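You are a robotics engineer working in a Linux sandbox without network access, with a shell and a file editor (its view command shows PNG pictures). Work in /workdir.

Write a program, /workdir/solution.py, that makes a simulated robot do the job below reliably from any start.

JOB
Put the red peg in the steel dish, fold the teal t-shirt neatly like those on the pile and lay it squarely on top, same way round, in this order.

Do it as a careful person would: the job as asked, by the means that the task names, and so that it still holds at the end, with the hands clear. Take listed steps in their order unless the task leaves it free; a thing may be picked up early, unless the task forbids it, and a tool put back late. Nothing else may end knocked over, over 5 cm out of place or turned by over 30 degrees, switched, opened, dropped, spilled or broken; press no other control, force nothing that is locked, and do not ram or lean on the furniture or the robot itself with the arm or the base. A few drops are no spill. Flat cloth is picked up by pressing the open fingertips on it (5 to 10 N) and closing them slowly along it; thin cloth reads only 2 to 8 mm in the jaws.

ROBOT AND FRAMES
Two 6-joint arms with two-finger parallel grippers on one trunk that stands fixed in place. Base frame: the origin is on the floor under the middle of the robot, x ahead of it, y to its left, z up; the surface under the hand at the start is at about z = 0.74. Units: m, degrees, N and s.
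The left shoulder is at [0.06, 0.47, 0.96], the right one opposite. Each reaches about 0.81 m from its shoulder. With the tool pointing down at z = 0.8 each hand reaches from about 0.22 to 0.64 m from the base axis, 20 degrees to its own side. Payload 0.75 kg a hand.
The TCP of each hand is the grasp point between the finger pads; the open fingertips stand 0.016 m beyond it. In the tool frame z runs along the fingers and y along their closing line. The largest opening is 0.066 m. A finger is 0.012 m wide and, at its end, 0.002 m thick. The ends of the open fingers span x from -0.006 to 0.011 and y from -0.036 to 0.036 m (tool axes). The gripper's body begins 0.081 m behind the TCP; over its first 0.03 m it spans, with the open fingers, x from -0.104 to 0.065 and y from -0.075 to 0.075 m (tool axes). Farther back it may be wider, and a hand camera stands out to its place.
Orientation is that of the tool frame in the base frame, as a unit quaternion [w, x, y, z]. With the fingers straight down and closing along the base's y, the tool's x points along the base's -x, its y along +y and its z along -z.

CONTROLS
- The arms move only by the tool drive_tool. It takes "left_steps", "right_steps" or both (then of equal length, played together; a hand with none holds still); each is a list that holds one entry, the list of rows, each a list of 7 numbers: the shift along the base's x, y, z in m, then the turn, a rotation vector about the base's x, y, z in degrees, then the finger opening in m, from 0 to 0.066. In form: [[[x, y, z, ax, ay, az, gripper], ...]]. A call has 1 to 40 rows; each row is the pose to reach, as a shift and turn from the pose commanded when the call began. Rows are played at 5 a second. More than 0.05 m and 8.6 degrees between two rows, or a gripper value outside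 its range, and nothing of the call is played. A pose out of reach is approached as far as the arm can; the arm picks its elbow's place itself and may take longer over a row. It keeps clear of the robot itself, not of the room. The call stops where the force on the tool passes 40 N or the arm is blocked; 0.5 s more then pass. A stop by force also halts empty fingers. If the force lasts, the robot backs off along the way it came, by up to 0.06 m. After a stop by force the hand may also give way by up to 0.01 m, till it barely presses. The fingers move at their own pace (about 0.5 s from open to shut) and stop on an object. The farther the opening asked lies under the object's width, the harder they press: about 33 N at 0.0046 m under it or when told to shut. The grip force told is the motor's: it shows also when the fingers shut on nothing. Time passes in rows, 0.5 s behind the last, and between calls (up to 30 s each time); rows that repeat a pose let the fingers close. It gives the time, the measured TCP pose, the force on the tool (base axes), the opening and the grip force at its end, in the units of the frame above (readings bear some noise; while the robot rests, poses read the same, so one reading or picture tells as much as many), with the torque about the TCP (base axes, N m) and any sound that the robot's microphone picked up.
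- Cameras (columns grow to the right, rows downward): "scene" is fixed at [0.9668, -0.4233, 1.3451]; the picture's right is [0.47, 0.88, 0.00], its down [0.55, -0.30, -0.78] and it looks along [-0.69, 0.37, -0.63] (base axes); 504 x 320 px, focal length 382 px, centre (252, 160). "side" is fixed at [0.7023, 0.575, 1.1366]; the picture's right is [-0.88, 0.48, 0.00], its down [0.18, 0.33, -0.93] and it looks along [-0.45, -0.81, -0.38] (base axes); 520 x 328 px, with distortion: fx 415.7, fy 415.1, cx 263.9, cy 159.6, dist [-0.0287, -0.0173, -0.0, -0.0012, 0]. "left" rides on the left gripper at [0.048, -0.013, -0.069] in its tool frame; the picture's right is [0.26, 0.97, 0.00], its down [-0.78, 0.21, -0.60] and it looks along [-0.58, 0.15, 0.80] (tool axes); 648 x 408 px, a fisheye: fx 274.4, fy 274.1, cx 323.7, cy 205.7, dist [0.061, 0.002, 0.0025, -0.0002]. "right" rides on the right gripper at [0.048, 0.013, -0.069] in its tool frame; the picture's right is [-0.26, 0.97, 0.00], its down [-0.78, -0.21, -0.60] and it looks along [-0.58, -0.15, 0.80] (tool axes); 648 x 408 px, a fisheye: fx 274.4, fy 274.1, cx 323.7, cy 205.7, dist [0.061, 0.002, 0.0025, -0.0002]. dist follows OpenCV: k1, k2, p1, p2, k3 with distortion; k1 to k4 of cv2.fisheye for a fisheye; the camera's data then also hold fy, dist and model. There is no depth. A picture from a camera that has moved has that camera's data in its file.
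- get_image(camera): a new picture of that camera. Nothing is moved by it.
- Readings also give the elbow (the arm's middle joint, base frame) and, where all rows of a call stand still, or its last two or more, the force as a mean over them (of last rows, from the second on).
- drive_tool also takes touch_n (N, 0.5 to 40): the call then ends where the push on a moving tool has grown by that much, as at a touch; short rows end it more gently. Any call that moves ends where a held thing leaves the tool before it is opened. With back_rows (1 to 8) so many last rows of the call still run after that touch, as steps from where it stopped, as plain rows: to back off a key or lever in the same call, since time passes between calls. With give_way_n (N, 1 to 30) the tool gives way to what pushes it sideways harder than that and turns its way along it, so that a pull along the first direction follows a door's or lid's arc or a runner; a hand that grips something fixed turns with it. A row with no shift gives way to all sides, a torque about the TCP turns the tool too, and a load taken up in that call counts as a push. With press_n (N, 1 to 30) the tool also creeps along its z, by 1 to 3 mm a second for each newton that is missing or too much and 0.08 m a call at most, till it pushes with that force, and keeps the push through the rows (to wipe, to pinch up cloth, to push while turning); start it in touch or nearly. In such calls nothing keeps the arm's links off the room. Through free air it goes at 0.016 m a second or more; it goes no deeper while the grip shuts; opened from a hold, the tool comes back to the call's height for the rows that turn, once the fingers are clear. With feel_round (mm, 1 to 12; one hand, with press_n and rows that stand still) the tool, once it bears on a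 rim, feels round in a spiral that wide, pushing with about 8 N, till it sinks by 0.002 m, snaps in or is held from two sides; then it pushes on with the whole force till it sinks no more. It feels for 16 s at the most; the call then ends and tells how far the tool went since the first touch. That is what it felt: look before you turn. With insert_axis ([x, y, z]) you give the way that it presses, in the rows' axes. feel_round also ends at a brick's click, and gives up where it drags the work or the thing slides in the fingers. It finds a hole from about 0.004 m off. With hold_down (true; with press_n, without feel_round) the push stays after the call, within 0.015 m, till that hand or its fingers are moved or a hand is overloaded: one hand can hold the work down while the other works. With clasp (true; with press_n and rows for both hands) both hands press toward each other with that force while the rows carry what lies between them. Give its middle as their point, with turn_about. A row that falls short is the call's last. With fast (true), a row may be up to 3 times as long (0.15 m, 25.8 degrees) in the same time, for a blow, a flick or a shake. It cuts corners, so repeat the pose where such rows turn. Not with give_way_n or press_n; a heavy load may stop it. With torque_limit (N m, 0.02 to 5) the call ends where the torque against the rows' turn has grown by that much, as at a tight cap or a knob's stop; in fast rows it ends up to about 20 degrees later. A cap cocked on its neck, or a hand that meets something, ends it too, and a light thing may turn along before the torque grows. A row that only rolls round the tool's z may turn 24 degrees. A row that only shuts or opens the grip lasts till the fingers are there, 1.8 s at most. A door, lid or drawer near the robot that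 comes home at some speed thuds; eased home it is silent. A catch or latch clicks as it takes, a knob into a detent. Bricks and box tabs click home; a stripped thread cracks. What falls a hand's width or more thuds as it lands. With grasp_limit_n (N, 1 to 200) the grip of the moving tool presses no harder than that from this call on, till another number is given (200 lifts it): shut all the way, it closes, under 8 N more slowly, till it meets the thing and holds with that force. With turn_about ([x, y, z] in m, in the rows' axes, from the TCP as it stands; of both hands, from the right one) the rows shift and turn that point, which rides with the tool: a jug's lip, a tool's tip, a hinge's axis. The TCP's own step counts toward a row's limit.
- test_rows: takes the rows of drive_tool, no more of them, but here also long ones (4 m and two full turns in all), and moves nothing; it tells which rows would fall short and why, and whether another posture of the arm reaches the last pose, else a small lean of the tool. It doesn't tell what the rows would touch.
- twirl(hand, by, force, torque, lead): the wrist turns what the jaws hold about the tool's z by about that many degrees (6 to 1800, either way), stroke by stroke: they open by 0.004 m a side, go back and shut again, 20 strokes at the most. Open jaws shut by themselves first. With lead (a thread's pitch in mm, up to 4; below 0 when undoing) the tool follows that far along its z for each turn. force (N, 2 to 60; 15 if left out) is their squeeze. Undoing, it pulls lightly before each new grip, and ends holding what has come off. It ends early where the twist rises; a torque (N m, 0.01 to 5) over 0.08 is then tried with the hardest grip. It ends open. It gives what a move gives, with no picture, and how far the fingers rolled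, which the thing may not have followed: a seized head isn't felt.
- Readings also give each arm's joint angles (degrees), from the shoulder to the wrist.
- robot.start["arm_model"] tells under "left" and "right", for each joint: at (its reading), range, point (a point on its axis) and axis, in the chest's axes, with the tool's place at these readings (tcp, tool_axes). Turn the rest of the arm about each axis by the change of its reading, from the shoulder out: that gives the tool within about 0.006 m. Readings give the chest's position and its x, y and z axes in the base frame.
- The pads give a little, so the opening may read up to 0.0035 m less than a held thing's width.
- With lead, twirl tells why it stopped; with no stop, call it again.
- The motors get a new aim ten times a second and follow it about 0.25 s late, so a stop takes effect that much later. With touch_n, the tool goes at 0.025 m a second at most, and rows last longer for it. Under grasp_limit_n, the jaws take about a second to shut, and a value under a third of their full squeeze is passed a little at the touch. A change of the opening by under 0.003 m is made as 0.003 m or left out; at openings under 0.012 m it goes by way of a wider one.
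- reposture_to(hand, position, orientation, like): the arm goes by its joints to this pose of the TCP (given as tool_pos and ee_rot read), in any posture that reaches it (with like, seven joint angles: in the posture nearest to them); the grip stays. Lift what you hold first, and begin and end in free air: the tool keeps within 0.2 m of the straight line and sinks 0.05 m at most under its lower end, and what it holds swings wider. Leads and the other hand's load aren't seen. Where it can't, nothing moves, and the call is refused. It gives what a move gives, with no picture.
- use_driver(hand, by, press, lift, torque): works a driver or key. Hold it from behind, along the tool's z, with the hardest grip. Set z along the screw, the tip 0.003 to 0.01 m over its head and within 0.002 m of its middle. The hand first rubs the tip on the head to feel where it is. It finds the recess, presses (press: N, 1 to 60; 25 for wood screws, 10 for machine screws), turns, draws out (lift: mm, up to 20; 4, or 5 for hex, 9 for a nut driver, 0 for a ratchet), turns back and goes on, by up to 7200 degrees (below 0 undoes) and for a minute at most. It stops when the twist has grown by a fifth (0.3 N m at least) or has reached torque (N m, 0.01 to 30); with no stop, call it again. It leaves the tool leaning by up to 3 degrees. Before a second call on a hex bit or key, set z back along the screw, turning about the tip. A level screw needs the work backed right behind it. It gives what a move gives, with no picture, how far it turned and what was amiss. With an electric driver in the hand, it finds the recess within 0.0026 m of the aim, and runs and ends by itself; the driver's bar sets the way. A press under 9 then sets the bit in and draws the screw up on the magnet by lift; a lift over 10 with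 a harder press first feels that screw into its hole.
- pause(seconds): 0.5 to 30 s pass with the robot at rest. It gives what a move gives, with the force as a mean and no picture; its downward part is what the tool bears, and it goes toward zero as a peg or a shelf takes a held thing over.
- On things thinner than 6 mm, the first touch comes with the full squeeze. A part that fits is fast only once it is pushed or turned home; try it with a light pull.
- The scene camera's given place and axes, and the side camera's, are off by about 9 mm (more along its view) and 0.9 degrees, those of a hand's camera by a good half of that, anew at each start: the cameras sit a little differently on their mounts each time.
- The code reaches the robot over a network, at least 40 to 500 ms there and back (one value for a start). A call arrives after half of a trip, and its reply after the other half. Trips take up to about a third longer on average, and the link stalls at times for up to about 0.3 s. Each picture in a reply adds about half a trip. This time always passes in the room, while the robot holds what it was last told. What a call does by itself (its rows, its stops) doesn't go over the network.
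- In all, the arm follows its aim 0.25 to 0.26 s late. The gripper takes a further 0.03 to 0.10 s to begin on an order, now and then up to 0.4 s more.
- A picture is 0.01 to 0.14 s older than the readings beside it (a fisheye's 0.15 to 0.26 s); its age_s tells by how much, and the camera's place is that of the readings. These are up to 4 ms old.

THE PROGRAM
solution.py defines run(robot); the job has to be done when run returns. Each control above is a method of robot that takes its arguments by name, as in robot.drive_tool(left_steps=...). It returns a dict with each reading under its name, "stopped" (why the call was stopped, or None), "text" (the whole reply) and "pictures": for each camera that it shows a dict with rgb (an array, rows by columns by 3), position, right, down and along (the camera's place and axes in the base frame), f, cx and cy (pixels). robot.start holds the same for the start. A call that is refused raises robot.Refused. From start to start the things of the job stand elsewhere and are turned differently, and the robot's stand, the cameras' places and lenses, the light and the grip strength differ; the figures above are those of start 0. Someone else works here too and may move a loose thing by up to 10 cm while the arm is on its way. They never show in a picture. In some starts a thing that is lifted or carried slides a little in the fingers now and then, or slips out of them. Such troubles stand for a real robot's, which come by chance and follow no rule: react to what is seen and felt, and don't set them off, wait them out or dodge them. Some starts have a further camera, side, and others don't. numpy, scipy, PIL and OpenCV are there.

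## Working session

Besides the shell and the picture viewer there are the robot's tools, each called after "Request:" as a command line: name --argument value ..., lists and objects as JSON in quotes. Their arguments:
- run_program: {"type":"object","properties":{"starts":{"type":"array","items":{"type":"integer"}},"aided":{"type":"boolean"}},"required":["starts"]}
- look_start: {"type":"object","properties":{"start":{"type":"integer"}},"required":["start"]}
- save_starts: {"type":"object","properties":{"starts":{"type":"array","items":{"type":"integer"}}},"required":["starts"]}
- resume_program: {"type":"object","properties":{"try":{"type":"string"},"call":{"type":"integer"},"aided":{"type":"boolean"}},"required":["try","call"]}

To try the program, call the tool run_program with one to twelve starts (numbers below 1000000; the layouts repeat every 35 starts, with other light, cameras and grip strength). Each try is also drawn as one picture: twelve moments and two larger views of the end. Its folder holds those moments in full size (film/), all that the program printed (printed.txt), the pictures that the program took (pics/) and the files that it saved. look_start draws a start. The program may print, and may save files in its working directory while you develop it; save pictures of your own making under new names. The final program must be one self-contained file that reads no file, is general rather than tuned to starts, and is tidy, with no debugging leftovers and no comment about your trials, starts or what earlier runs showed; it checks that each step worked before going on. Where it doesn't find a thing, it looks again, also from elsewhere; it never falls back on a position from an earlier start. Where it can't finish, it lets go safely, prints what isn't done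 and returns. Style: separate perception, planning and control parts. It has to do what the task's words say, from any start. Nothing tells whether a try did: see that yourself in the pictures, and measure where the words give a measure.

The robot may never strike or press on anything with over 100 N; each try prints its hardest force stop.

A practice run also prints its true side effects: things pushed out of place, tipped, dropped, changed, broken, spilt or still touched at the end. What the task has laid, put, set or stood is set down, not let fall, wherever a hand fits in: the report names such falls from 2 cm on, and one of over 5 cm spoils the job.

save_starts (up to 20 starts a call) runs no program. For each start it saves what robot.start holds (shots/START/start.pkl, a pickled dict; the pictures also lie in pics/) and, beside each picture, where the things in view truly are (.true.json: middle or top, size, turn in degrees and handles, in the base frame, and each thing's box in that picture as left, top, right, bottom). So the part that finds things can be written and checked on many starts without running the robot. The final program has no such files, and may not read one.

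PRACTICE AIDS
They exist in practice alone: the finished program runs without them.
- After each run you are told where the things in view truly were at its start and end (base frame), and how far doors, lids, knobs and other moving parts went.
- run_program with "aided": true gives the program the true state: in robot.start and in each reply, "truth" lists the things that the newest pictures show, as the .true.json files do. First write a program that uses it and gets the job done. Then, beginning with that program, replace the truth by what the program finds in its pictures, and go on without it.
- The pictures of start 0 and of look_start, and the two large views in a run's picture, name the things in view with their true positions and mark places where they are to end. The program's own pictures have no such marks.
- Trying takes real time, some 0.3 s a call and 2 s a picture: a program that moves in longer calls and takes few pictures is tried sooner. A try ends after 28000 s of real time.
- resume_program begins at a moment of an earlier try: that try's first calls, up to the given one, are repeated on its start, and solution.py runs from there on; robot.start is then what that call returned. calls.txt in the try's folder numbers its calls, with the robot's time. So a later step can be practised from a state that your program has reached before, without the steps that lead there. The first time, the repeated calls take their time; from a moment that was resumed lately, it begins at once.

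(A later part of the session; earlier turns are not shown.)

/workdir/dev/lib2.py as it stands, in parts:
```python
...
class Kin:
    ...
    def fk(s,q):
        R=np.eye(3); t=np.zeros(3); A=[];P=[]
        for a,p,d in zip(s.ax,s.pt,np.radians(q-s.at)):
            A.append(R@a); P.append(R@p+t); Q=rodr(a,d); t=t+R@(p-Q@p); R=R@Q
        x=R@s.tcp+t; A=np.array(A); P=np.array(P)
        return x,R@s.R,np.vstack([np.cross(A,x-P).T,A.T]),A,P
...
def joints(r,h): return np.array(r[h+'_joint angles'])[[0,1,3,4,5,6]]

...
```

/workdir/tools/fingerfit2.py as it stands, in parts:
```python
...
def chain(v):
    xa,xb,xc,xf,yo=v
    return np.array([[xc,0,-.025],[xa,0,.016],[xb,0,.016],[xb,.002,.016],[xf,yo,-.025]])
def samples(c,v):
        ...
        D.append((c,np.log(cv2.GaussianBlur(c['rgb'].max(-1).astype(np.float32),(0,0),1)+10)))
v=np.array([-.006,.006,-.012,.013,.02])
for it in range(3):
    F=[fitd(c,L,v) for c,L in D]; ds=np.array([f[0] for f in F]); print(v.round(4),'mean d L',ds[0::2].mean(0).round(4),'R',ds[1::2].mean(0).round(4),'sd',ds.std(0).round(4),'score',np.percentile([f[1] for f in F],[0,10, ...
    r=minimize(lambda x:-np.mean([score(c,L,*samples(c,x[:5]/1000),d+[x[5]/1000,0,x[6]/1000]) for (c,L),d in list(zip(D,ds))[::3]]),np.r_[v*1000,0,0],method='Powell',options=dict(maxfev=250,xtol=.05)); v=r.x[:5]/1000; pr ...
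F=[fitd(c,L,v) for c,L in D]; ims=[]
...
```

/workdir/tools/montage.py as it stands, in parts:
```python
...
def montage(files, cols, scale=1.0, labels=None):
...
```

View /workdir/viz/m1.png

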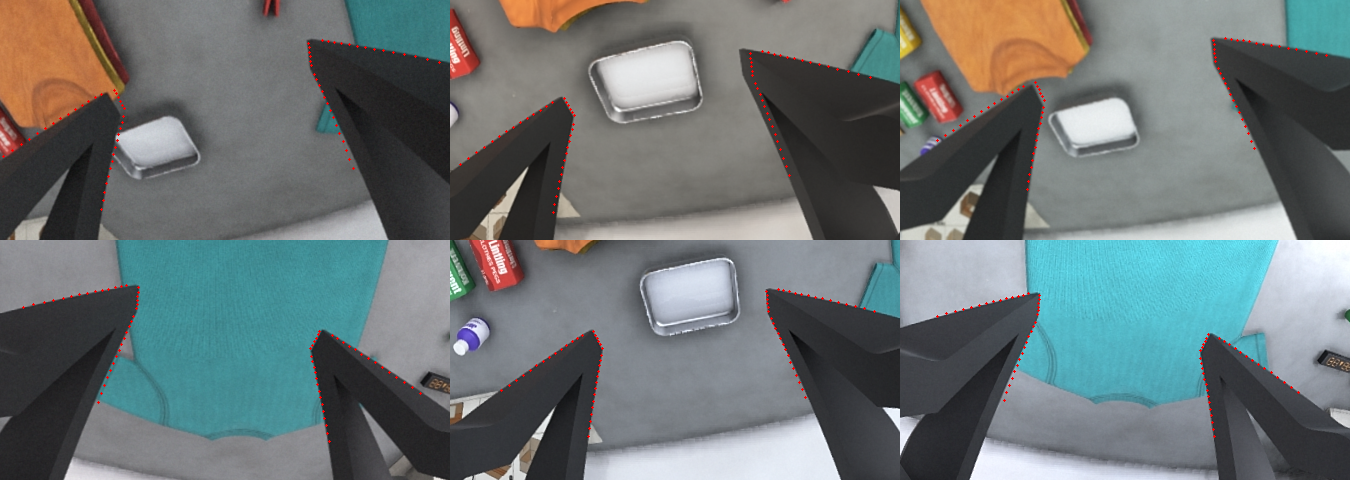

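```bash
cd /workdir; python3 - <<'E'
import re
s=open('tools/fingerfit2.py').read()
s=s.replace("xa,xb,xc,xf,yo=v\n    return np.array([[xc,0,-.025],[xa,0,.016],[xb,0,.016],[xb,.002,.016],[xf,yo,-.025]])","xa,xb,xc,xf,yo,yc,y0=v\n    return np.array([[xc,yc,-.025],[xa,y0,.016],[xb,y0,.016],[xb,y0+.002,.016],[xf,yo,-.025]])")
s=s.replace("v=np.array([-.006,.006,-.012,.013,.02])","v=np.array([-.0004,.0094,-.008,.018,.019,.002,0])")
s=s.replace("x[:5]/1000),d+[x[5]/1000,0,x[6]/1000])","x[:7]/1000),d-[mx,0,mz],2.5)").replace("np.r_[v*1000,0,0]","v*1000").replace("v=r.x[:5]/1000","v=r.x[:7]/1000").replace("    r=minimize","    mx,_,mz=ds.mean(0)\n    r=minimize").replace("maxfev=250","maxfev=500").replace("range(3):","range(5):")
open('tools/fingerfit2.py','w').write(s)
E
time python3 tools/fingerfit2.py
```

```text
[-0.0004  0.0094 -0.008   0.018   0.019   0.002   0.    ] mean d L [ 0.0007 -0.0006 -0.001 ] R [ 0.0007  0.0005 -0.0009] sd [0.0039 0.0034 0.0049] score [0.36 0.41 0.47]
[ -0.    9.2 -13.4  18.1  17.5   3.    0.1] -0.57359767
[-0.      0.0092 -0.0134  0.0181  0.0175  0.003   0.0001] mean d L [ 0.0001 -0.0006 -0.0003] R [-0.      0.0005  0.0001] sd [0.0039 0.0034 0.0049] score [0.36 0.48 0.53]
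[ -0.6   9.3 -13.6  18.1  17.    3.3   0.1] -0.5826412
[-0.0006  0.0093 -0.0136  0.0181  0.017   0.0033  0.0001] mean d L [ 0.0001 -0.0007 -0.0003] R [-0.0001  0.0005  0.0003] sd [0.0039 0.0034 0.0049] score [0.36 0.48 0.54]
[ -0.6   9.1 -14.5  18.3  16.6   3.7   0.1] -0.58305424
[-0.0006  0.0091 -0.0145  0.0183  0.0166  0.0037  0.0001] mean d L [ 0.     -0.0007 -0.0002] R [-0.0002  0.0004  0.0005] sd [0.0039 0.0033 0.0049] score [0.39 0.48 0.54]
[ -0.6   9.1 -14.6  18.3  16.7   3.6   0. ] -0.582946
[-0.0006  0.0091 -0.0146  0.0183  0.0167  0.0036  0.    ] mean d L [-0.0001 -0.0007  0.0001] R [-0.0002  0.0005  0.0005] sd [0.0039 0.0034 0.005 ] score [0.38 0.48 0.54]
[ -0.3   9.1 -14.5  18.3  16.7   3.7   0.1] -0.58278424
(array([ 0.0006,  0.0079, -0.0009]), np.float64(0.3744427107021332))
(array([-0.004 ,  0.004 ,  0.0082]), np.float64(0.38729206642303465))
(array([ 0.0006, -0.0006, -0.0024]), np.float64(0.41604559912986755))
(array([ 0.    , -0.0021,  0.0019]), np.float64(0.5827537462966919))
(array([ 0.0056, -0.0021, -0.0032]), np.float64(0.5853168873008728))
(array([ 0.0054, -0.001 , -0.0047]), np.float64(0.5765145703697204))
real	0m21.342s
user	0m20.038s
sys	0m1.466s
```

View /workdir/viz/m1.png

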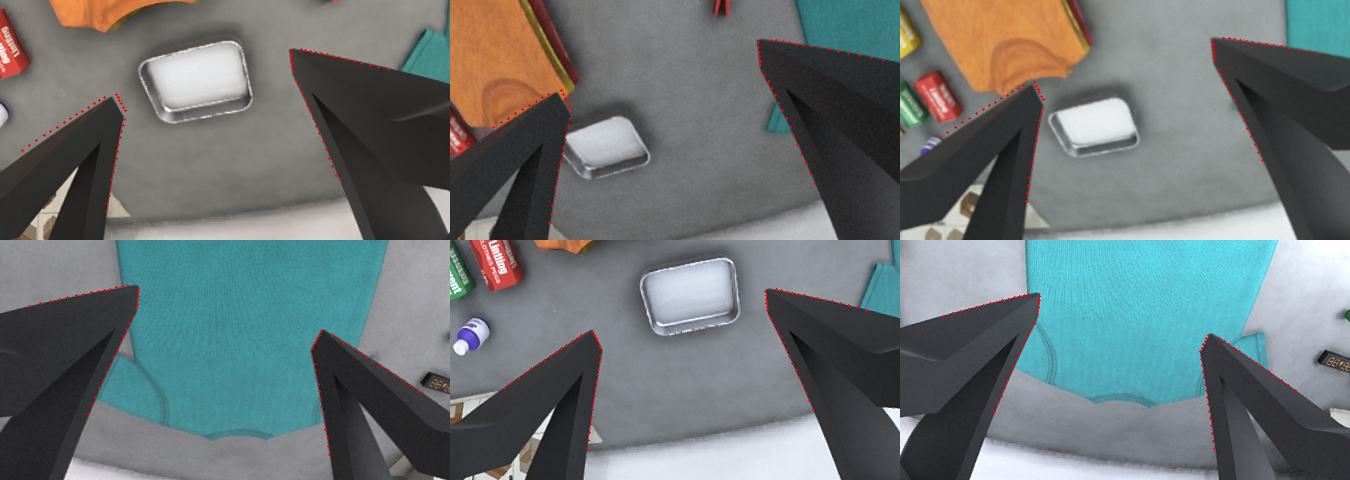

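```bash
mkdir -p /workdir/src; cd /workdir; cat > src/00_head.py <<'E'
"""Put the red peg in the steel dish, fold the teal t-shirt and lay it on the pile.

Parts: geometry, perception (pictures to outlines), planning (outlines to hand paths),
control (hand paths to robot calls) and the job itself, which checks each step.
"""
from collections import namedtuple

import cv2
import numpy as np
from scipy.ndimage import map_coordinates
from scipy.optimize import least_squares
from scipy.spatial.transform import Rotation

HANDS = ("left", "right")
TABLE = 0.74
OPEN = 0.066


class GiveUp(Exception):
    """The job cannot be carried on."""


# ======================================================================================
# Geometry
# ======================================================================================

Pose = namedtuple("Pose", "tcp axes opening")
FINGERTIP = np.array([0.0043, 0.0, 0.016])


def turn(rotation_vector):
    return Rotation.from_rotvec(rotation_vector, degrees=True).as_matrix()


def turn_between(start, end):
    return Rotation.from_matrix(end @ start.T).as_rotvec(degrees=True)


def heading(degrees):
    return np.array([np.cos(np.radians(degrees)), np.sin(np.radians(degrees))])


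def bearing(vector):
    return np.degrees(np.arctan2(vector[1], vector[0]))


def wrap(degrees, period=360.0):
    return (degrees + period / 2) % period - period / 2


class Frame:
    """A place and a direction on the table: s runs along it and t to its left."""

    def __init__(self, origin, angle):
        self.origin = np.array(origin[:2], float)
        self.angle = float(angle)
        self.along = heading(angle)
        self.across = heading(angle + 90)

    def __call__(self, s, t):
        return self.origin + s * self.along + t * self.across

    def place(self, points):
        return self.origin + np.asarray(points) @ np.array([self.along, self.across])

    def local(self, points):
        return (np.asarray(points)[..., :2] - self.origin) @ np.array([self.along, self.across]).T

    def moved(self, s, t, angle=0.0, pivot=(0.0, 0.0)):
        """This frame turned about one of its own points and shifted along its own axes."""
        centre = self(pivot[0] + s, pivot[1] + t)
        return Frame(centre - Frame((0, 0), self.angle + angle)(*pivot), self.angle + angle)


def rectangle(s0, s1, t0, t1):
    return np.array([(s0, t0), (s1, t0), (s1, t1), (s0, t1)])


def outside_by(points, polygon):
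    """Signed distance of points from an anticlockwise polygon, positive outside it."""
    edge = np.roll(polygon, -1, 0) - polygon
    offset = points[:, None] - polygon
    share = np.clip((offset * edge).sum(-1) / ((edge * edge).sum(-1) + 1e-12), 0, 1)
    gap = np.linalg.norm(offset - share[..., None] * edge, axis=-1).min(1)
    straddles = (offset[..., 1] >= 0) != (offset[..., 1] >= edge[:, 1])
    left_of = (edge[:, 0] * offset[..., 1] - edge[:, 1] * offset[..., 0]) * edge[:, 1] > 0
    return np.where((straddles & left_of).sum(1) % 2 == 1, -gap, gap)


E
cat > src/10_see.py <<'E'
# ======================================================================================
# Perception
# ======================================================================================

# A finger's outline near its end, and a hull of all of it, from its inner face (tool axes).
FINGER_EDGES = np.array([[(-0.0145, 0.0037, -0.025), (-0.0005, 0, 0.016)],
                         [(-0.0005, 0, 0.016), (0.009, 0, 0.016)],
                         [(0.009, 0.002, 0.016), (0.0183, 0.0167, -0.025)]])
FINGER_HULLS = (
    np.vstack([FINGER_EDGES.reshape(-1, 3), [(-0.032, 0.008, -0.075), (0.026, 0.03, -0.06), (0.026, 0.006, -0.06)]]),
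    np.array([(x, y, z) for x in (-0.02, 0.021) for y, z in
              ((0.012, -0.025), (0.021, -0.024), (0.04, -0.03), (0.052, -0.05), (0.05, -0.08), (0.01, -0.08))]))

# The right half of a t-shirt's outline, from the middle of its hem to the nape.
HALF_SHIRT = np.array([(0, 0), (0, -0.167), (0.261, -0.167), (0.247, -0.207), (0.338, -0.259), (0.347, -0.253),
                       (0.40, -0.167), (0.438, -0.072), (0.452, -0.054), (0.442, -0.04), (0.437, -0.02), (0.436, 0)])
SHIRT = np.vstack([HALF_SHIRT, HALF_SHIRT[-2:0:-1] * [1, -1]])


class HandEye:
    """How a hand and its camera truly lie, against what the motors tell."""

    def __init__(self):
        self.twist = np.zeros(3)
        self.shift = np.zeros(3)
        self.mount = np.zeros(3)

    def true(self, pose):
        return Pose(pose.tcp + self.shift, turn(self.twist) @ pose.axes, pose.opening)

    def told(self, pose):
        return Pose(pose.tcp - self.shift, turn(-self.twist) @ pose.axes, pose.opening)


class View:
    """One picture of a hand's fisheye camera."""

    def __init__(self, picture, hand, reading, eye):
        self.rgb = picture["rgb"]
        self.hand, self.reading, self.eye = hand, reading, eye
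        self.focal = np.array([picture["f"], picture.get("fy", picture["f"])])
        self.centre = np.array([picture["cx"], picture["cy"]])
        self.distortion = np.array(picture["dist"][:4])
        self.lens = (np.array(picture["position"]) - reading.tcp) @ reading.axes
        self.lens_axes = np.array([picture[key] for key in ("right", "down", "along")]) @ reading.axes
        self.colour = cv2.GaussianBlur(self.rgb.astype(np.float32), (0, 0), 0.8)
        self._clear = None

    def _bend(self, angle):
        return 1 + sum(k * angle ** (2 * i + 2) for i, k in enumerate(self.distortion))

    def pixels_of_tool(self, points):
        ray = (points - self.lens - self.eye.mount) @ self.lens_axes.T
        radius = np.maximum(np.linalg.norm(ray[..., :2], axis=-1, keepdims=True), 1e-9)
        angle = np.minimum(np.arctan2(radius, ray[..., 2:]), 1.9)
        return ray[..., :2] / radius * angle * self._bend(angle) * self.focal + self.centre

    def pixels(self, points):
        pose = self.eye.true(self.reading)
        return self.pixels_of_tool((points - pose.tcp) @ pose.axes)

    def tool_rays(self, pixels):
        flat = (pixels - self.centre) / self.focal
        bent = np.maximum(np.linalg.norm(flat, axis=-1, keepdims=True), 1e-9)
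        angle = bent
        for _ in range(6):
            angle = bent / self._bend(angle)
        return np.concatenate([flat / bent * np.sin(angle), np.cos(angle)], -1) @ self.lens_axes

    def cast(self, tool_rays):
        """The lens's place and these rays in the base frame."""
        pose = self.eye.true(self.reading)
        return pose.tcp + pose.axes @ (self.lens + self.eye.mount), tool_rays @ pose.axes.T

    @property
    def clear(self):
        """Mask of the pixels that show neither the own fingers nor the lens's dark rim."""
        if self._clear is None:
            hidden = np.zeros(self.rgb.shape[:2], np.uint8)
            share = np.linspace(0, 1, 7)[:, None, None, None]
            for hull in FINGER_HULLS:
                for side in (-1, 1):
                    corners = (hull + [0, self.reading.opening / 2, 0]) * [1, side, 1]
                    lines = (corners[:, None] * share + corners * (1 - share)).reshape(-1, 3)
                    cv2.fillConvexPoly(hidden, cv2.convexHull(self.pixels_of_tool(lines).astype(np.int32)), 1)
            rows, columns = np.indices(hidden.shape)
            hidden[np.hypot(columns - self.centre[0], rows - self.centre[1]) > 0.48 * hidden.shape[1]] = 1
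            hidden[[0, -1]] = 1
            self._clear = cv2.dilate(hidden, np.ones((11, 11))) == 0
        return self._clear

    def teal(self):
        red, green, blue = np.moveaxis(self.colour, -1, 0)
        return (np.minimum(green, blue) - red) / (green + 12) > 0.2

    def border(self, mask, count=300):
        """Rays (tool axes) through the border of a mask's large blobs, where nothing hides it."""
        contours = cv2.findContours(mask.astype(np.uint8), cv2.RETR_EXTERNAL, cv2.CHAIN_APPROX_NONE)[0]
        points = np.vstack([c[:, 0] for c in contours if cv2.contourArea(c) > 300] + [np.zeros((0, 2), int)])
        value = self.colour.max(-1)
        robot = (value < 0.45 * np.median(value[self.clear])) & ~mask
        robot = cv2.dilate(cv2.morphologyEx(robot.astype(np.uint8), cv2.MORPH_OPEN, np.ones((7, 7))), np.ones((9, 9)))
        points = points[(self.clear & (robot == 0))[points[:, 1], points[:, 0]]]
        rays = self.tool_rays(points.astype(float))
        rays = rays[self.cast(rays)[1][:, 2] < -0.25]
        return rays[::max(1, len(rays) // count)]

    def sample(self, image, points):
        """An image's values at points of the room, and whether each is in plain sight."""
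        pixel = np.round(self.pixels(points)).astype(int)
        column = np.clip(pixel[..., 0], 0, image.shape[1] - 1)
        row = np.clip(pixel[..., 1], 0, image.shape[0] - 1)
        return image[row, column], self.clear[row, column]


def on_level(lens, rays, z):
    return lens[:2] + rays[..., :2] * (z - lens[2]) / np.minimum(rays[..., 2:], -0.05)


def lifted(points, z):
    return np.concatenate([points, np.full_like(points[..., :1], z)], -1)


def find_mount(views):
    """The camera's offset on its hand, from where the open fingers show against the brighter room."""
    view = views[0]
    light = np.log(np.max([v.colour.max(-1) for v in views], 0) + 10)
    share = np.linspace(0.08, 0.92, 12)[:, None]
    points, normals = [], []
    for side in (-1, 1):
        edges = (FINGER_EDGES + [0, view.reading.opening / 2, 0]) * [1, side, 1]
        inside = view.pixels_of_tool(edges.mean((0, 1)))
        for start, end in edges:
            points.append(start + share * (end - start))
            pixel = view.pixels_of_tool(points[-1])
            normal = np.gradient(pixel, axis=0)[:, ::-1] * [1, -1]
            normal *= np.sign(((pixel - inside) * normal).sum(1, keepdims=True))
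            normals.append(normal / np.linalg.norm(normal, axis=1, keepdims=True))
    points, normals = np.vstack(points), np.vstack(normals)
    grid = np.indices((9, 9, 9)).reshape(3, -1).T - 4
    offset = np.zeros(3)
    for step, reach in ((0.0025, 5.0), (0.001, 2.5), (0.0004, 1.5)):
        offsets = offset + grid * step
        pixel = view.pixels_of_tool(points - offsets[:, None])
        outer, inner = (map_coordinates(light, np.moveaxis((pixel + k * normals)[..., ::-1], -1, 0), order=1,
                                        mode="nearest") for k in (reach, -reach))
        score = np.clip(outer - inner, -0.6, 0.6).mean(1) - 160 * (offsets ** 2).sum(1)
        offset = offsets[score.argmax()]
    return view.eye.mount + offset


class Plan:
    """A grid over the table, on which what several views show is put together."""

    def __init__(self, frame=Frame((0, 0), 0), s=(0.1, 0.86), t=(-0.7, 0.6), cell=0.004):
        self.frame, self.cell = frame, cell
        self.local = np.stack(np.meshgrid(np.arange(*s, cell), np.arange(*t, cell), indexing="ij"), -1)
        self.points = frame.place(self.local)

    def votes(self, views, masks, z):
        """From 1 where all views show the mask to -1 where none does; 0 where unseen."""
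        total, weight = np.zeros((2, *self.points.shape[:2]))
        points = lifted(self.points, z)
        for view, mask in zip(views, masks):
            hit, seen = view.sample(mask, points)
            ray = points - view.cast(np.zeros(3))[0]
            share = seen * (np.abs(ray[..., 2]) / np.linalg.norm(ray, axis=-1)) ** 4
            total += share * np.where(hit, 1, -1)
            weight += share
        return total / (weight + 0.01)

    def best_match(self, votes, polygon, angles):
        """The frame in which a polygon covers the votes best."""
        middle = (polygon.max(0) + polygon.min(0)) / 2
        half = int(np.linalg.norm(polygon - middle, axis=1).max() / self.cell) + 2
        best = (-np.inf, None)
        for angle in angles:
            stamp = np.zeros((2 * half + 1,) * 2, np.float32)
            corners = Frame((0, 0), angle - self.frame.angle).place(polygon - middle) / self.cell + half
            cv2.fillPoly(stamp, [np.round(corners[:, ::-1]).astype(np.int32)], 1)
            score = cv2.filter2D(votes.astype(np.float32), -1, stamp, borderType=cv2.BORDER_CONSTANT)
            cell = np.unravel_index(score.argmax(), score.shape)
            if score[cell] > best[0]:
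                best = (score[cell], Frame(self.points[cell], angle).moved(*-middle))
        return best[1]


def misses(view, rays, frame, polygon, height=0.0, base=TABLE):
    """By about how many pixels rays pass outside the silhouette of a polygon of some height."""
    lens, rays = view.cast(rays)
    levels = (0.002,) if height == 0 else (0.002 + 0.15 * height, 0.85 * height)
    gap = np.min([outside_by(frame.local(on_level(lens, rays, base + z)), polygon) for z in levels], 0)
    return gap * view.focal[0] * np.abs(rays[:, 2]) ** 1.5 / (lens[2] - base)


def fit(errors, spreads, widths=(12, 4, 1.5)):
    """Values near zero (within their spreads) that make most of the pixel errors small."""
    spreads = np.array(spreads, float)
    values = np.zeros(len(spreads))
    for width in widths:
        def residuals(x):
            error = errors(x * spreads)
            return np.r_[0.3 * np.sign(error) * np.sqrt(np.log1p((error / width) ** 2)) * 1.5, x]
        values = least_squares(residuals, values, diff_step=None, max_nfev=25, xtol=1e-3, ftol=1e-4).x
    return values * spreads


def calibrate(views, eyes):
    """Find the spread-out shirt and both hands' errors together; gives its frame and scale."""
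    masks = [view.teal() for view in views]
    plan = Plan()
    guess = plan.best_match(plan.votes(views, masks, TABLE), SHIRT, range(-180, 180, 6))
    borders = [view.border(mask, 200) for view, mask in zip(views, masks)]

    def adopt(x):
        for i, hand in enumerate(HANDS):
            eyes[hand].twist, eyes[hand].shift = x[4 + 6 * i:7 + 6 * i], x[7 + 6 * i:10 + 6 * i]
        return guess.moved(x[0], x[1], x[2], (0.22, 0)), 1 + x[3]

    def errors(x):
        frame, scale = adopt(x)
        return np.concatenate([misses(v, b, frame, SHIRT * scale) for v, b in zip(views, borders)])

    x = fit(errors, [0.05, 0.05, 10, 0.02] + [3, 3, 5, 0.005, 0.005, 0.005] * 2)
    return (*adopt(x), np.mean(np.abs(errors(x)) < 2.5))


def align(views, guess, polygon, height=0.0, near=None, spreads=(0.03, 0.03, 8)):
    """Fit a known outline to the teal cloth, or only its part round one point; gives frame and quality."""
    pivot = polygon.mean(0) if near is None else np.array(near)
    borders = []
    for view in views:
        rays = view.border(view.teal(), 600)
        if near is not None:
            rays = rays[np.linalg.norm(guess.local(on_level(*view.cast(rays), TABLE)) - pivot, axis=1) < 0.1]
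        borders.append(rays[::max(1, len(rays) // 250)])
    if sum(map(len, borders)) < 20:
        return guess, 0.0

    def errors(x):
        return np.concatenate([misses(v, b, guess.moved(*x, pivot), polygon, height) for v, b in zip(views, borders)])

    x = fit(errors, spreads, (12, 4, 1.5) if near is None else (25, 8, 3))
    return guess.moved(*x, pivot), np.mean(np.abs(errors(x)) < (3 if near is None else 6))


E
cat > tools/load.py <<'E'
import glob,pickle,numpy as np
G={}
exec(''.join(open(f).read() for f in sorted(glob.glob('/workdir/src/[0-3]*.py'))),G)
globals().update({k:v for k,v in G.items() if not k.startswith('__')})
def rd(d,h):
    q=d[h+'_ee_rot']; return Pose(np.array(d[h+'_tool_pos'],float),Rotation.from_quat([*q[1:],q[0]]).as_matrix(),d.get(h+'_width',0.066))
def tframe(sh):
    oc=np.array(sh['own_corners'])[:,:2]; hem=(oc[0]+oc[1])/2; return Frame(hem,bearing(np.array(sh['neck'][:2])-hem))
E
cat > tools/t_cal.py <<'E'
import sys,time; sys.path.insert(0,'tools')
from load import *; from montage import montage
np.set_printoptions(precision=1,suppress=True,linewidth=200)
for s in (1,2,4,9):
    log,st=pickle.load(open(f'runs/004_start{s}/log.pkl','rb')); eyes={h:HandEye() for h in HANDS}
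    T=tframe([t for t in st['truth'] if t['name']=='teal t-shirt'][0])
    V=[View(d['pic'],d['hand'],rd(d,d['hand']),eyes[d['hand']]) for d in log if 'pic' in d][:17]
    if s==1:
        for i,v in enumerate(V): print(i,v.hand,v.reading.tcp.round(2).tolist(),Rotation.from_matrix(v.reading.axes@np.diag([-1,1,-1])).as_euler('ZYX',degrees=True),v.reading.opening)
    for h in HANDS: eyes[h].mount=find_mount([v for v in V if v.hand==h and v.reading.opening>0.06][:3])
    t=time.time(); F,sc,q=calibrate(V,eyes)
    print(s,'err',(F(.22,0)-T(.22,0))*1000,round(F.angle-T.angle,1),'scale %.3f q %.2f t %.1f'%(sc,q,time.time()-t),[(e.twist,e.shift*1000,e.mount*1000) for e in eyes.values()])
    print('   per view',' '.join('%s'%np.r_[(lambda f:np.r_[(f(.22,0)-F(.22,0))*1000,f.angle-F.angle])(align([v],F,SHIRT*sc)[0])].round().astype(int) for v in V))
    if s==1:
        ims=[]
        for v in V[:3]+V[-3:]:
            im=v.rgb[:,:,::-1].copy(); im[~v.clear]=im[~v.clear]*0.6+[80,0,0]; ims.append(im)
        cv2.imwrite('viz/m1.png',montage(ims,3,0.8,['']*6))
E
python3 tools/t_cal.py
```

```text
0 left [0.35, 0.15, 0.99] [0.2 0.7 0.7] 0.066
1 left [0.45, 0.2, 0.93] [  0.1 -10.2  -1. ] 0.066
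2 left [0.3, 0.3, 0.91] [-30.    0.6  -0.9] 0.066
3 left [0.3, 0.06, 0.88] [ 0.  -0.3 -0.2] 0.066
4 left [0.5, 0.1, 0.87] [-29.7 -24.2  -0.9] 0.066
5 left [0.62, 0.15, 0.82] [ -0.5 -34.4  -0.5] 0.066
6 left [0.45, 0.3, 0.83] [-89.9  -0.2  -3. ] 0.066
7 left [0.3, 0.16, 0.86] [59.8 -1.5  0.7] 0.066
8 left [0.42, 0.1, 0.95] [-89.5 -20.   -1.8] 0.066
9 left [0.3, 0.33, 1.0] [-0.6  0.3 -0.8] 0.066
10 right [0.35, -0.15, 0.99] [-0.   0.5 -1. ] 0.066
11 right [0.4, -0.05, 0.92] [ 29.5 -19.7   0.3] 0.066
12 right [0.3, -0.05, 0.89] [ 0.3 -1.1  0.1] 0.066
13 right [0.5, -0.1, 0.86] [ 30.2 -24.4  -0. ] 0.066
14 right [0.57, -0.15, 0.84] [  0.7 -30.1   0. ] 0.066
15 right [0.35, -0.15, 0.85] [89.4  0.6  1.7] 0.066
16 right [0.35, -0.01, 0.95] [ 89.5 -29.6   1.3] 0.066
1 err [0.9 1.5] 0.1 scale 1.001 q 0.80 t 2.5 [(array([ 0.3, -2.5, -0.1]), array([ 2.5, -0.4, -1.8]), array([ 5.4, -1.5, -5.1])), (array([-1.6, -1. ,  1.1]), array([-2.6,  0.4,  3.9]), array([-0.6, -1.9, -5.4]))]
   per view [-4  2  0] [ 0 -2  0] [-5 -2  0] [0 1 0] [2 1 0] [ 0 -2  2] [-2  0  0] [1 2 1] [ 3 -3 -2] [ 0 -1  0] [-1  1  0] [-1  0  0] [-4 -2  0] [ 5  0 -1] [-3 -5  0] [-2 -1  0] [3 2 1]
2 err [-5.4  1.4] 0.8 scale 1.030 q 0.72 t 2.9 [(array([-3. ,  2.7,  6.4]), array([-4.5, 10.1,  8.7]), array([-2.9, -1.9,  1.8])), (array([-2.5, -0.2,  1.6]), array([  4.6, -10. ,   6.3]), array([ 3.3, -2.5, -3.6]))]
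   per view [ 0 -3  1] [0 1 1] [-2  1  0] [1 0 0] [ 3 -1  0] [0 1 0] [-4 -2  0] [-1 -1  0] [5 1 0] [0 5 1] [-3  4  0] [-1  0  0] [0 0 0] [ 6 -1 -1] [-5 -8  1] [3 2 0] [5 1 0]
4 err [-11.    3.5] 1.0 scale 1.040 q 0.72 t 3.2 [(array([-1.7,  2.8,  4.7]), array([-3.9, 13.3, 11.3]), array([ 1.5, -6. , -1.9])), (array([ 1.1,  2.4, -0.1]), array([  4.1, -13.3,   7.7]), array([ 2. ,  3.1, -4. ]))]
   per view [0 4 2] [ 3 -2  1] [-4  0 -1] [ 1 -3  1] [ 5 -7 -1] [ 0 -2  0] [-3 -1 -1] [0 0 0] [-1  2  0] [7 7 1] [1 0 0] [2 1 0] [-1 -1  0] [ 2  1 -1] [-8  4  2] [-1  0  0] [ 3 -5 -1]
9 err [-2.5  2.8] 0.8 scale 1.019 q 0.73 t 2.8 [(array([-0.8, -0.2,  1.4]), array([-1. ,  3.3,  5.8]), array([ 1.5, -8.5, -2.9])), (array([-2. , -1.4,  2.8]), array([ 1.1, -3.3,  3.8]), array([-4.4,  2.9,  3.9]))]
   per view [-1  0  1] [ 2 -3  0] [-7 -2 -1] [ 0 -1  0] [ 3 -2 -1] [ 0 -2  1] [-5 -1 -1] [0 2 0] [-2  1 -1] [0 3 0] [0 1 0] [0 1 0] [ 2 -4 -1] [ 9  0 -1] [-1  1  0] [-1  0  0] [ 2  5 -1]
```

View /workdir/viz/m1.png

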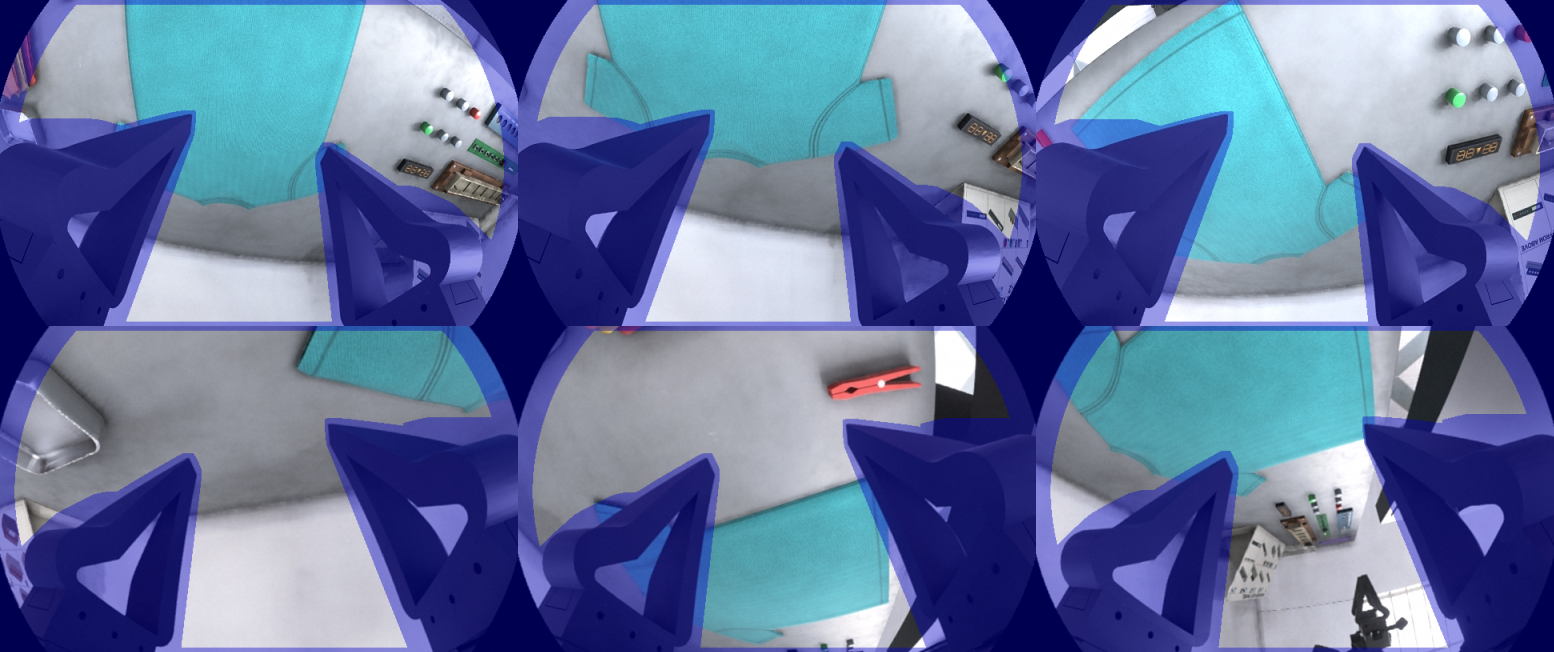

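```bash
cd /workdir; cat > tools/t_cal2.py <<'E'
import sys,time; sys.path.insert(0,'tools')
from load import *; from kin import Kin,joints
np.set_printoptions(precision=1,suppress=True,linewidth=200)
class Eye(HandEye):
    def true(s,pose):
        d=s.J[id(pose)]@np.radians(s.dq+s.sag*s.g[id(pose)]); return Pose(pose.tcp+d[:3]+s.shift,turn(s.twist+np.degrees(d[3:]))@pose.axes@turn(s.tool),pose.opening)
for s in (1,2,4,9):
  log,st=pickle.load(open(f'runs/004_start{s}/log.pkl','rb'))
  T=tframe([t for t in st['truth'] if t['name']=='teal t-shirt'][0])
  for h in HANDS:
    K=Kin(st,h); e=Eye(); e.J={}; e.g={}; e.dq=np.zeros(6); e.tool=np.zeros(3); e.sag=np.zeros(6); V=[]
    for d in [d for d in log if 'pic' in d][:17]:
        if d['hand']==h:
            V.append(View(d['pic'],h,rd(d,h),e)); J=K.fk(joints(d,h))[2]; e.J[id(V[-1].reading)]=J; e.g[id(V[-1].reading)]=-J[2]/0.4
    e.mount=find_mount(V[:3]); B=[v.border(v.teal(),150) for v in V]; print('start',s,h)
    for name,sp in (('const',[3,3,5,.008,.008,.008]+[1e-6]*15),('const+tool',[3,3,5,.008,.008,.008]+[1,1,1]+[1e-6]*12),('joint',[1e-6]*9+[3]*6+[1e-6]*6),('joint+tool',[1e-6]*6+[1,1,1]+[3]*6+[1e-6]*6),('j+t+shift',[1e-6]*3+[.008]*3+[1,1,1]+[3]*6+[1e-6]*6),('all',[3,3,5,.008,.008,.008]+[1,1,1]+[3]*6+[1]*6)):
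        def err(x):
            e.twist,e.shift,e.tool,e.dq,e.sag=x[:3],x[3:6],x[6:9],x[9:15],x[15:]
            return np.concatenate([misses(v,b,T,SHIRT) for v,b in zip(V,B)])
        x=fit(err,sp); r=abs(err(x)); print('  %-11s med %.2f in %.2f'%(name,np.median(r),np.mean(r<2.5)),x[:3],x[3:6]*1000,x[6:9],x[9:15],x[15:])
E
python3 tools/t_cal2.py
```

```text
start 1 left
  const       med 1.27 in 0.82 [ 0.3 -2.5 -0.2] [ 1.6 -1.9 -1.9] [ 0. -0. -0.] [ 0.  0. -0.  0. -0.  0.] [ 0.  0. -0.  0.  0.  0.]
  const+tool  med 1.21 in 0.82 [ 0.4 -2.5 -0.6] [ 1.5 -2.1 -1.9] [ 0.1 -0.1 -0.4] [-0.  0. -0.  0.  0.  0.] [ 0.  0. -0. -0. -0.  0.]
  joint       med 1.52 in 0.69 [ 0. -0.  0.] [-0.  0.  0.] [-0. -0. -0.] [ 0.3  0.3 -0.2 -1.4 -1.3  0.3] [-0.  0.  0. -0.  0.  0.]
  joint+tool  med 1.45 in 0.78 [-0. -0.  0.] [-0.  0.  0.] [-0.4 -0.8 -0.3] [ 0.3  0.3 -0.1 -1.2 -1.2  0. ] [-0. -0. -0. -0. -0.  0.]
  j+t+shift   med 1.08 in 0.81 [-0. -0. -0.] [ 0.3 -1.6 10.2] [-0.  -0.2 -0.3] [ 0.3  1.   0.3 -1.5 -2.1  0.3] [ 0.  0. -0.  0.  0.  0.]
  all         med 0.68 in 0.86 [ 0.3 -0.8  0.8] [ 3.5 -0.1  3.1] [ 0.1 -0.1 -0. ] [ 0.6 -0.5  0.7 -1.  -2.  -0.1] [-0.   0.1  0.7 -0.1  2.1  0. ]
start 1 right
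  const       med 0.86 in 0.77 [-1.6 -1.   0.9] [-3.7 -0.8  3.7] [-0. -0.  0.] [ 0.  0.  0. -0. -0.  0.] [ 0.  0.  0. -0.  0.  0.]
  const+tool  med 0.75 in 0.83 [-1.8 -0.8  2. ] [-2.4 -0.2  1.3] [ 0.1 -0.5  1.1] [-0.  0.  0. -0. -0.  0.] [0. 0. 0. 0. 0. 0.]
  joint       med 0.68 in 0.89 [ 0. -0. -0.] [0. 0. 0.] [ 0. -0.  0.] [ 0.6 -0.2 -0.1 -1.6  0.8  0.1] [-0.  0.  0.  0.  0.  0.]
  joint+tool  med 0.65 in 0.91 [ 0. -0.  0.] [0. 0. 0.] [ 0.1 -0.2  0.2] [ 0.6  0.  -0.3 -1.5  0.9 -0.1] [-0.  0.  0. -0.  0.  0.]
  j+t+shift   med 0.68 in 0.93 [ 0.  0. -0.] [ 2.5  6.  -2.5] [-0.  -0.5  0.1] [ 0.3 -1.1  1.2 -1.4  0.7 -0.4] [0. 0. 0. 0. 0. 0.]
  all         med 0.53 in 0.95 [ 0.5  0.4 -1.4] [ 4.2  1.4 -3.8] [-0.1 -0.2 -0.1] [ 0.9 -1.1  0.2 -2.   1.1 -0.8] [ 0.   0.2  0.2  0.3  0.7 -0. ]
start 2 left
  const       med 1.81 in 0.61 [-2.1  2.8  6.1] [ 0.6 -0.   0.3] [-0. -0.  0.] [ 0.  0.  0. -0. -0. -0.] [-0.  0.  0. -0.  0.  0.]
  const+tool  med 1.57 in 0.64 [-1.6  3.2  4.6] [0.3 0.  0.5] [ 0.  -0.6 -1.2] [0. 0. 0. 0. 0. 0.] [0. 0. 0. 0. 0. 0.]
  joint       med 1.12 in 0.81 [ 0. -0. -0.] [0. 0. 0.] [ 0. -0.  0.] [-1.1  0.5 -1.2  2.9  1.8  3.5] [-0. -0. -0.  0.  0.  0.]
  joint+tool  med 1.07 in 0.84 [ 0. -0. -0.] [0. 0. 0.] [ 0.1 -0.3 -0. ] [-1.2  0.4 -1.   3.   1.7  3.3] [-0.  0. -0.  0. -0.  0.]
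  j+t+shift   med 0.73 in 0.89 [-0.  0. -0.] [4.6 2.7 6.9] [ 0.1  0.  -0.3] [-0.7  0.8 -0.5  3.1  1.   3.2] [ 0.  0. -0.  0.  0.  0.]
  all         med 0.57 in 0.93 [-0.5  0.1  0.2] [ 6.   0.6 -1.5] [ 0.2  0.4 -0.4] [-0.8 -2.4  0.1  2.8  1.8  2.9] [-0.   1.3  0.  -0.1 -1.3 -0. ]
start 2 right
  const       med 1.31 in 0.70 [-3.2 -0.8  0.8] [-2.  -3.7  2.3] [ 0. -0.  0.] [0. 0. 0. 0. 0. 0.] [ 0. -0.  0.  0.  0.  0.]
  const+tool  med 1.16 in 0.77 [-3.2 -0.3  2.5] [ 0.3 -3.  -1.1] [ 0.4 -0.7  1.7] [-0. -0.  0.  0.  0.  0.] [0. 0. 0. 0. 0. 0.]
  joint       med 0.97 in 0.86 [-0. -0.  0.] [0. 0. 0.] [ 0. -0. -0.] [ 0.4  0.5 -0.8 -2.2  2.   0.3] [-0. -0. -0.  0.  0.  0.]
  joint+tool  med 0.79 in 0.85 [-0. -0. -0.] [0. 0. 0.] [ 0.3 -0.  -0. ] [ 0.4  0.6 -1.  -2.2  2.1  0.6] [ 0. -0.  0.  0.  0.  0.]
  j+t+shift   med 0.63 in 0.91 [ 0. -0.  0.] [ 8.9  6.6 -2.9] [ 0.3 -0.3  0.2] [ 0.4 -1.1  1.4 -1.8  1.6 -0. ] [0. 0. 0. 0. 0. 0.]
  all         med 0.44 in 0.92 [-0.3 -0.  -0.3] [10.2  4.3 -5.7] [ 0.2 -0.4  0. ] [ 0.6 -1.   0.7 -1.7  1.6 -0.1] [ 0.  -0.2  0.8  0.8  0.5 -0. ]
start 4 left
  const       med 2.25 in 0.52 [-1.3  2.8  3.6] [-0.9  5.7  1.8] [-0. -0.  0.] [-0.  0.  0.  0.  0. -0.] [ 0.  0.  0. -0.  0.  0.]
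  const+tool  med 2.40 in 0.51 [-1.3  3.2  4.9] [ 0.7  7.8 -0.5] [ 0.2 -0.8  0.9] [-0.  0.  0.  0.  0. -0.] [0. 0. 0. 0. 0. 0.]
  joint       med 1.29 in 0.69 [-0. -0.  0.] [ 0. -0.  0.] [-0. -0.  0.] [-1.4  0.7 -1.4  2.6  2.3  1.3] [-0.  0.  0. -0.  0.  0.]
  joint+tool  med 1.34 in 0.71 [-0. -0.  0.] [ 0. -0.  0.] [ 0.1 -0.3  0.1] [-1.6  0.5 -1.1  2.8  2.2  1.2] [0. 0. 0. 0. 0. 0.]
  j+t+shift   med 1.02 in 0.80 [-0. -0.  0.] [10.7 -2.9 11. ] [-0.1  0.1  0.1] [-1.   0.8  0.5  2.7  1.   1.6] [-0.  0. -0.  0.  0.  0.]
  all         med 0.81 in 0.81 [0.  0.2 0.7] [12.4 -2.2  4.6] [-0.   0.1 -0.1] [-0.8 -1.3  1.3  2.7  0.8  1. ] [ 0.   0.5  0.5 -0.1  1.5  0. ]
start 4 right
  const       med 0.97 in 0.82 [ 1.   2.4 -1. ] [ 2.1 -8.5  3.3] [ 0. -0. -0.] [-0. -0.  0.  0.  0. -0.] [-0.  0.  0.  0.  0.  0.]
  const+tool  med 1.01 in 0.86 [ 0.7  2.8 -1.9] [ 2.3 -7.1  3.3] [ 0.  -0.3 -0.9] [-0.  0.  0.  0.  0.  0.] [ 0. -0. -0.  0.  0.  0.]
  joint       med 0.76 in 0.87 [ 0. -0. -0.] [ 0. -0. -0.] [ 0. -0.  0.] [-0.8 -0.7  0.1  1.8  1.8 -0.2] [-0.  0.  0. -0.  0.  0.]
  joint+tool  med 0.74 in 0.94 [-0.  0.  0.] [0. 0. 0.] [ 0.2 -0.5 -0.2] [-0.8 -0.3 -0.   1.9  1.5  0.1] [-0.  0.  0.  0.  0.  0.]
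  j+t+shift   med 0.71 in 0.95 [-0.  0. -0.] [ 4.9  4.  -2.3] [ 0.2 -0.7 -0.2] [-0.8 -1.2  1.3  2.1  1.2  0.1] [ 0. -0.  0.  0.  0.  0.]
  all         med 0.49 in 0.95 [ 0.9  0.5 -0.4] [ 5.4  2.8 -1.4] [ 0.3 -0.5 -0. ] [-0.6 -0.3  0.3  1.3  1.7 -0.2] [ 0.  -0.4  0.6  1.6  0.4  0. ]
start 9 left
  const       med 1.62 in 0.67 [-0.2 -0.3  1.2] [-1.2 -2.9  0.2] [-0. -0.  0.] [ 0.  0.  0.  0. -0. -0.] [-0.  0.  0. -0.  0.  0.]
  const+tool  med 1.37 in 0.69 [-0.4  0.3  1.4] [ 0.2 -2.2 -0.6] [-0.5 -0.4  0.3] [ 0.  0.  0. -0. -0.  0.] [-0.  0.  0. -0.  0.  0.]
  joint       med 1.74 in 0.69 [ 0. -0.  0.] [-0.  0.  0.] [-0. -0. -0.] [-0.1  0.7 -1.6  0.6  1.2  0.5] [-0.  0.  0. -0.  0.  0.]
  joint+tool  med 1.47 in 0.69 [ 0. -0.  0.] [ 0. -0.  0.] [-0.6 -0.5  0. ] [-0.2  0.6 -0.9  0.7  0.5  0.5] [0. 0. 0. 0. 0. 0.]
  j+t+shift   med 0.91 in 0.79 [-0. -0.  0.] [ 5.7 -1.1 13. ] [-0.4  0.2 -0.1] [ 0.1  1.5 -0.1  0.7 -0.8  0.6] [ 0. -0.  0.  0.  0.  0.]
  all         med 0.71 in 0.86 [-0.3 -0.4  0.1] [ 9.2 -3.8  2.7] [-0.4  0.5 -0. ] [ 0.2 -2.8  2.2  0.5 -0.4  0.7] [-0.   1.4 -0.7 -1.2  1.4 -0. ]
start 9 right
  const       med 0.90 in 0.69 [-2.2 -1.4  2. ] [-6.8 -1.8  3.4] [ 0. -0.  0.] [-0. -0. -0.  0.  0.  0.] [-0. -0. -0. -0.  0.  0.]
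  const+tool  med 0.89 in 0.70 [-2.1 -1.3  1.7] [-6.6 -1.2  2.5] [ 0.1 -0.1 -0.3] [-0.  0. -0. -0.  0. -0.] [-0.  0.  0.  0.  0.  0.]
  joint       med 0.98 in 0.73 [-0.  0. -0.] [-0.  0.  0.] [-0.  0. -0.] [ 0.6 -0.5  0.7 -1.8  0.2 -1.2] [-0.  0. -0.  0.  0.  0.]
  joint+tool  med 0.91 in 0.73 [ 0. -0. -0.] [-0.  0.  0.] [0.1 0.2 0.2] [ 0.6 -0.7  0.8 -1.8  0.2 -1.4] [ 0. -0.  0.  0.  0.  0.]
  j+t+shift   med 0.65 in 0.78 [0. 0. 0.] [-1.8 12.1 -5.4] [-0.  -0.  -0.1] [-0.3 -2.3  2.6 -1.7  0.3 -1.8] [0. 0. 0. 0. 0. 0.]
  all         med 0.54 in 0.93 [ 2.3  1.7 -1.5] [ 3.3  5.1 -3.5] [ 0.   0.9 -0.1] [ 1.  -1.4  0.2 -4.2  0.9 -1.6] [-0.  -0.   1.4  1.1  0.6 -0. ]
```

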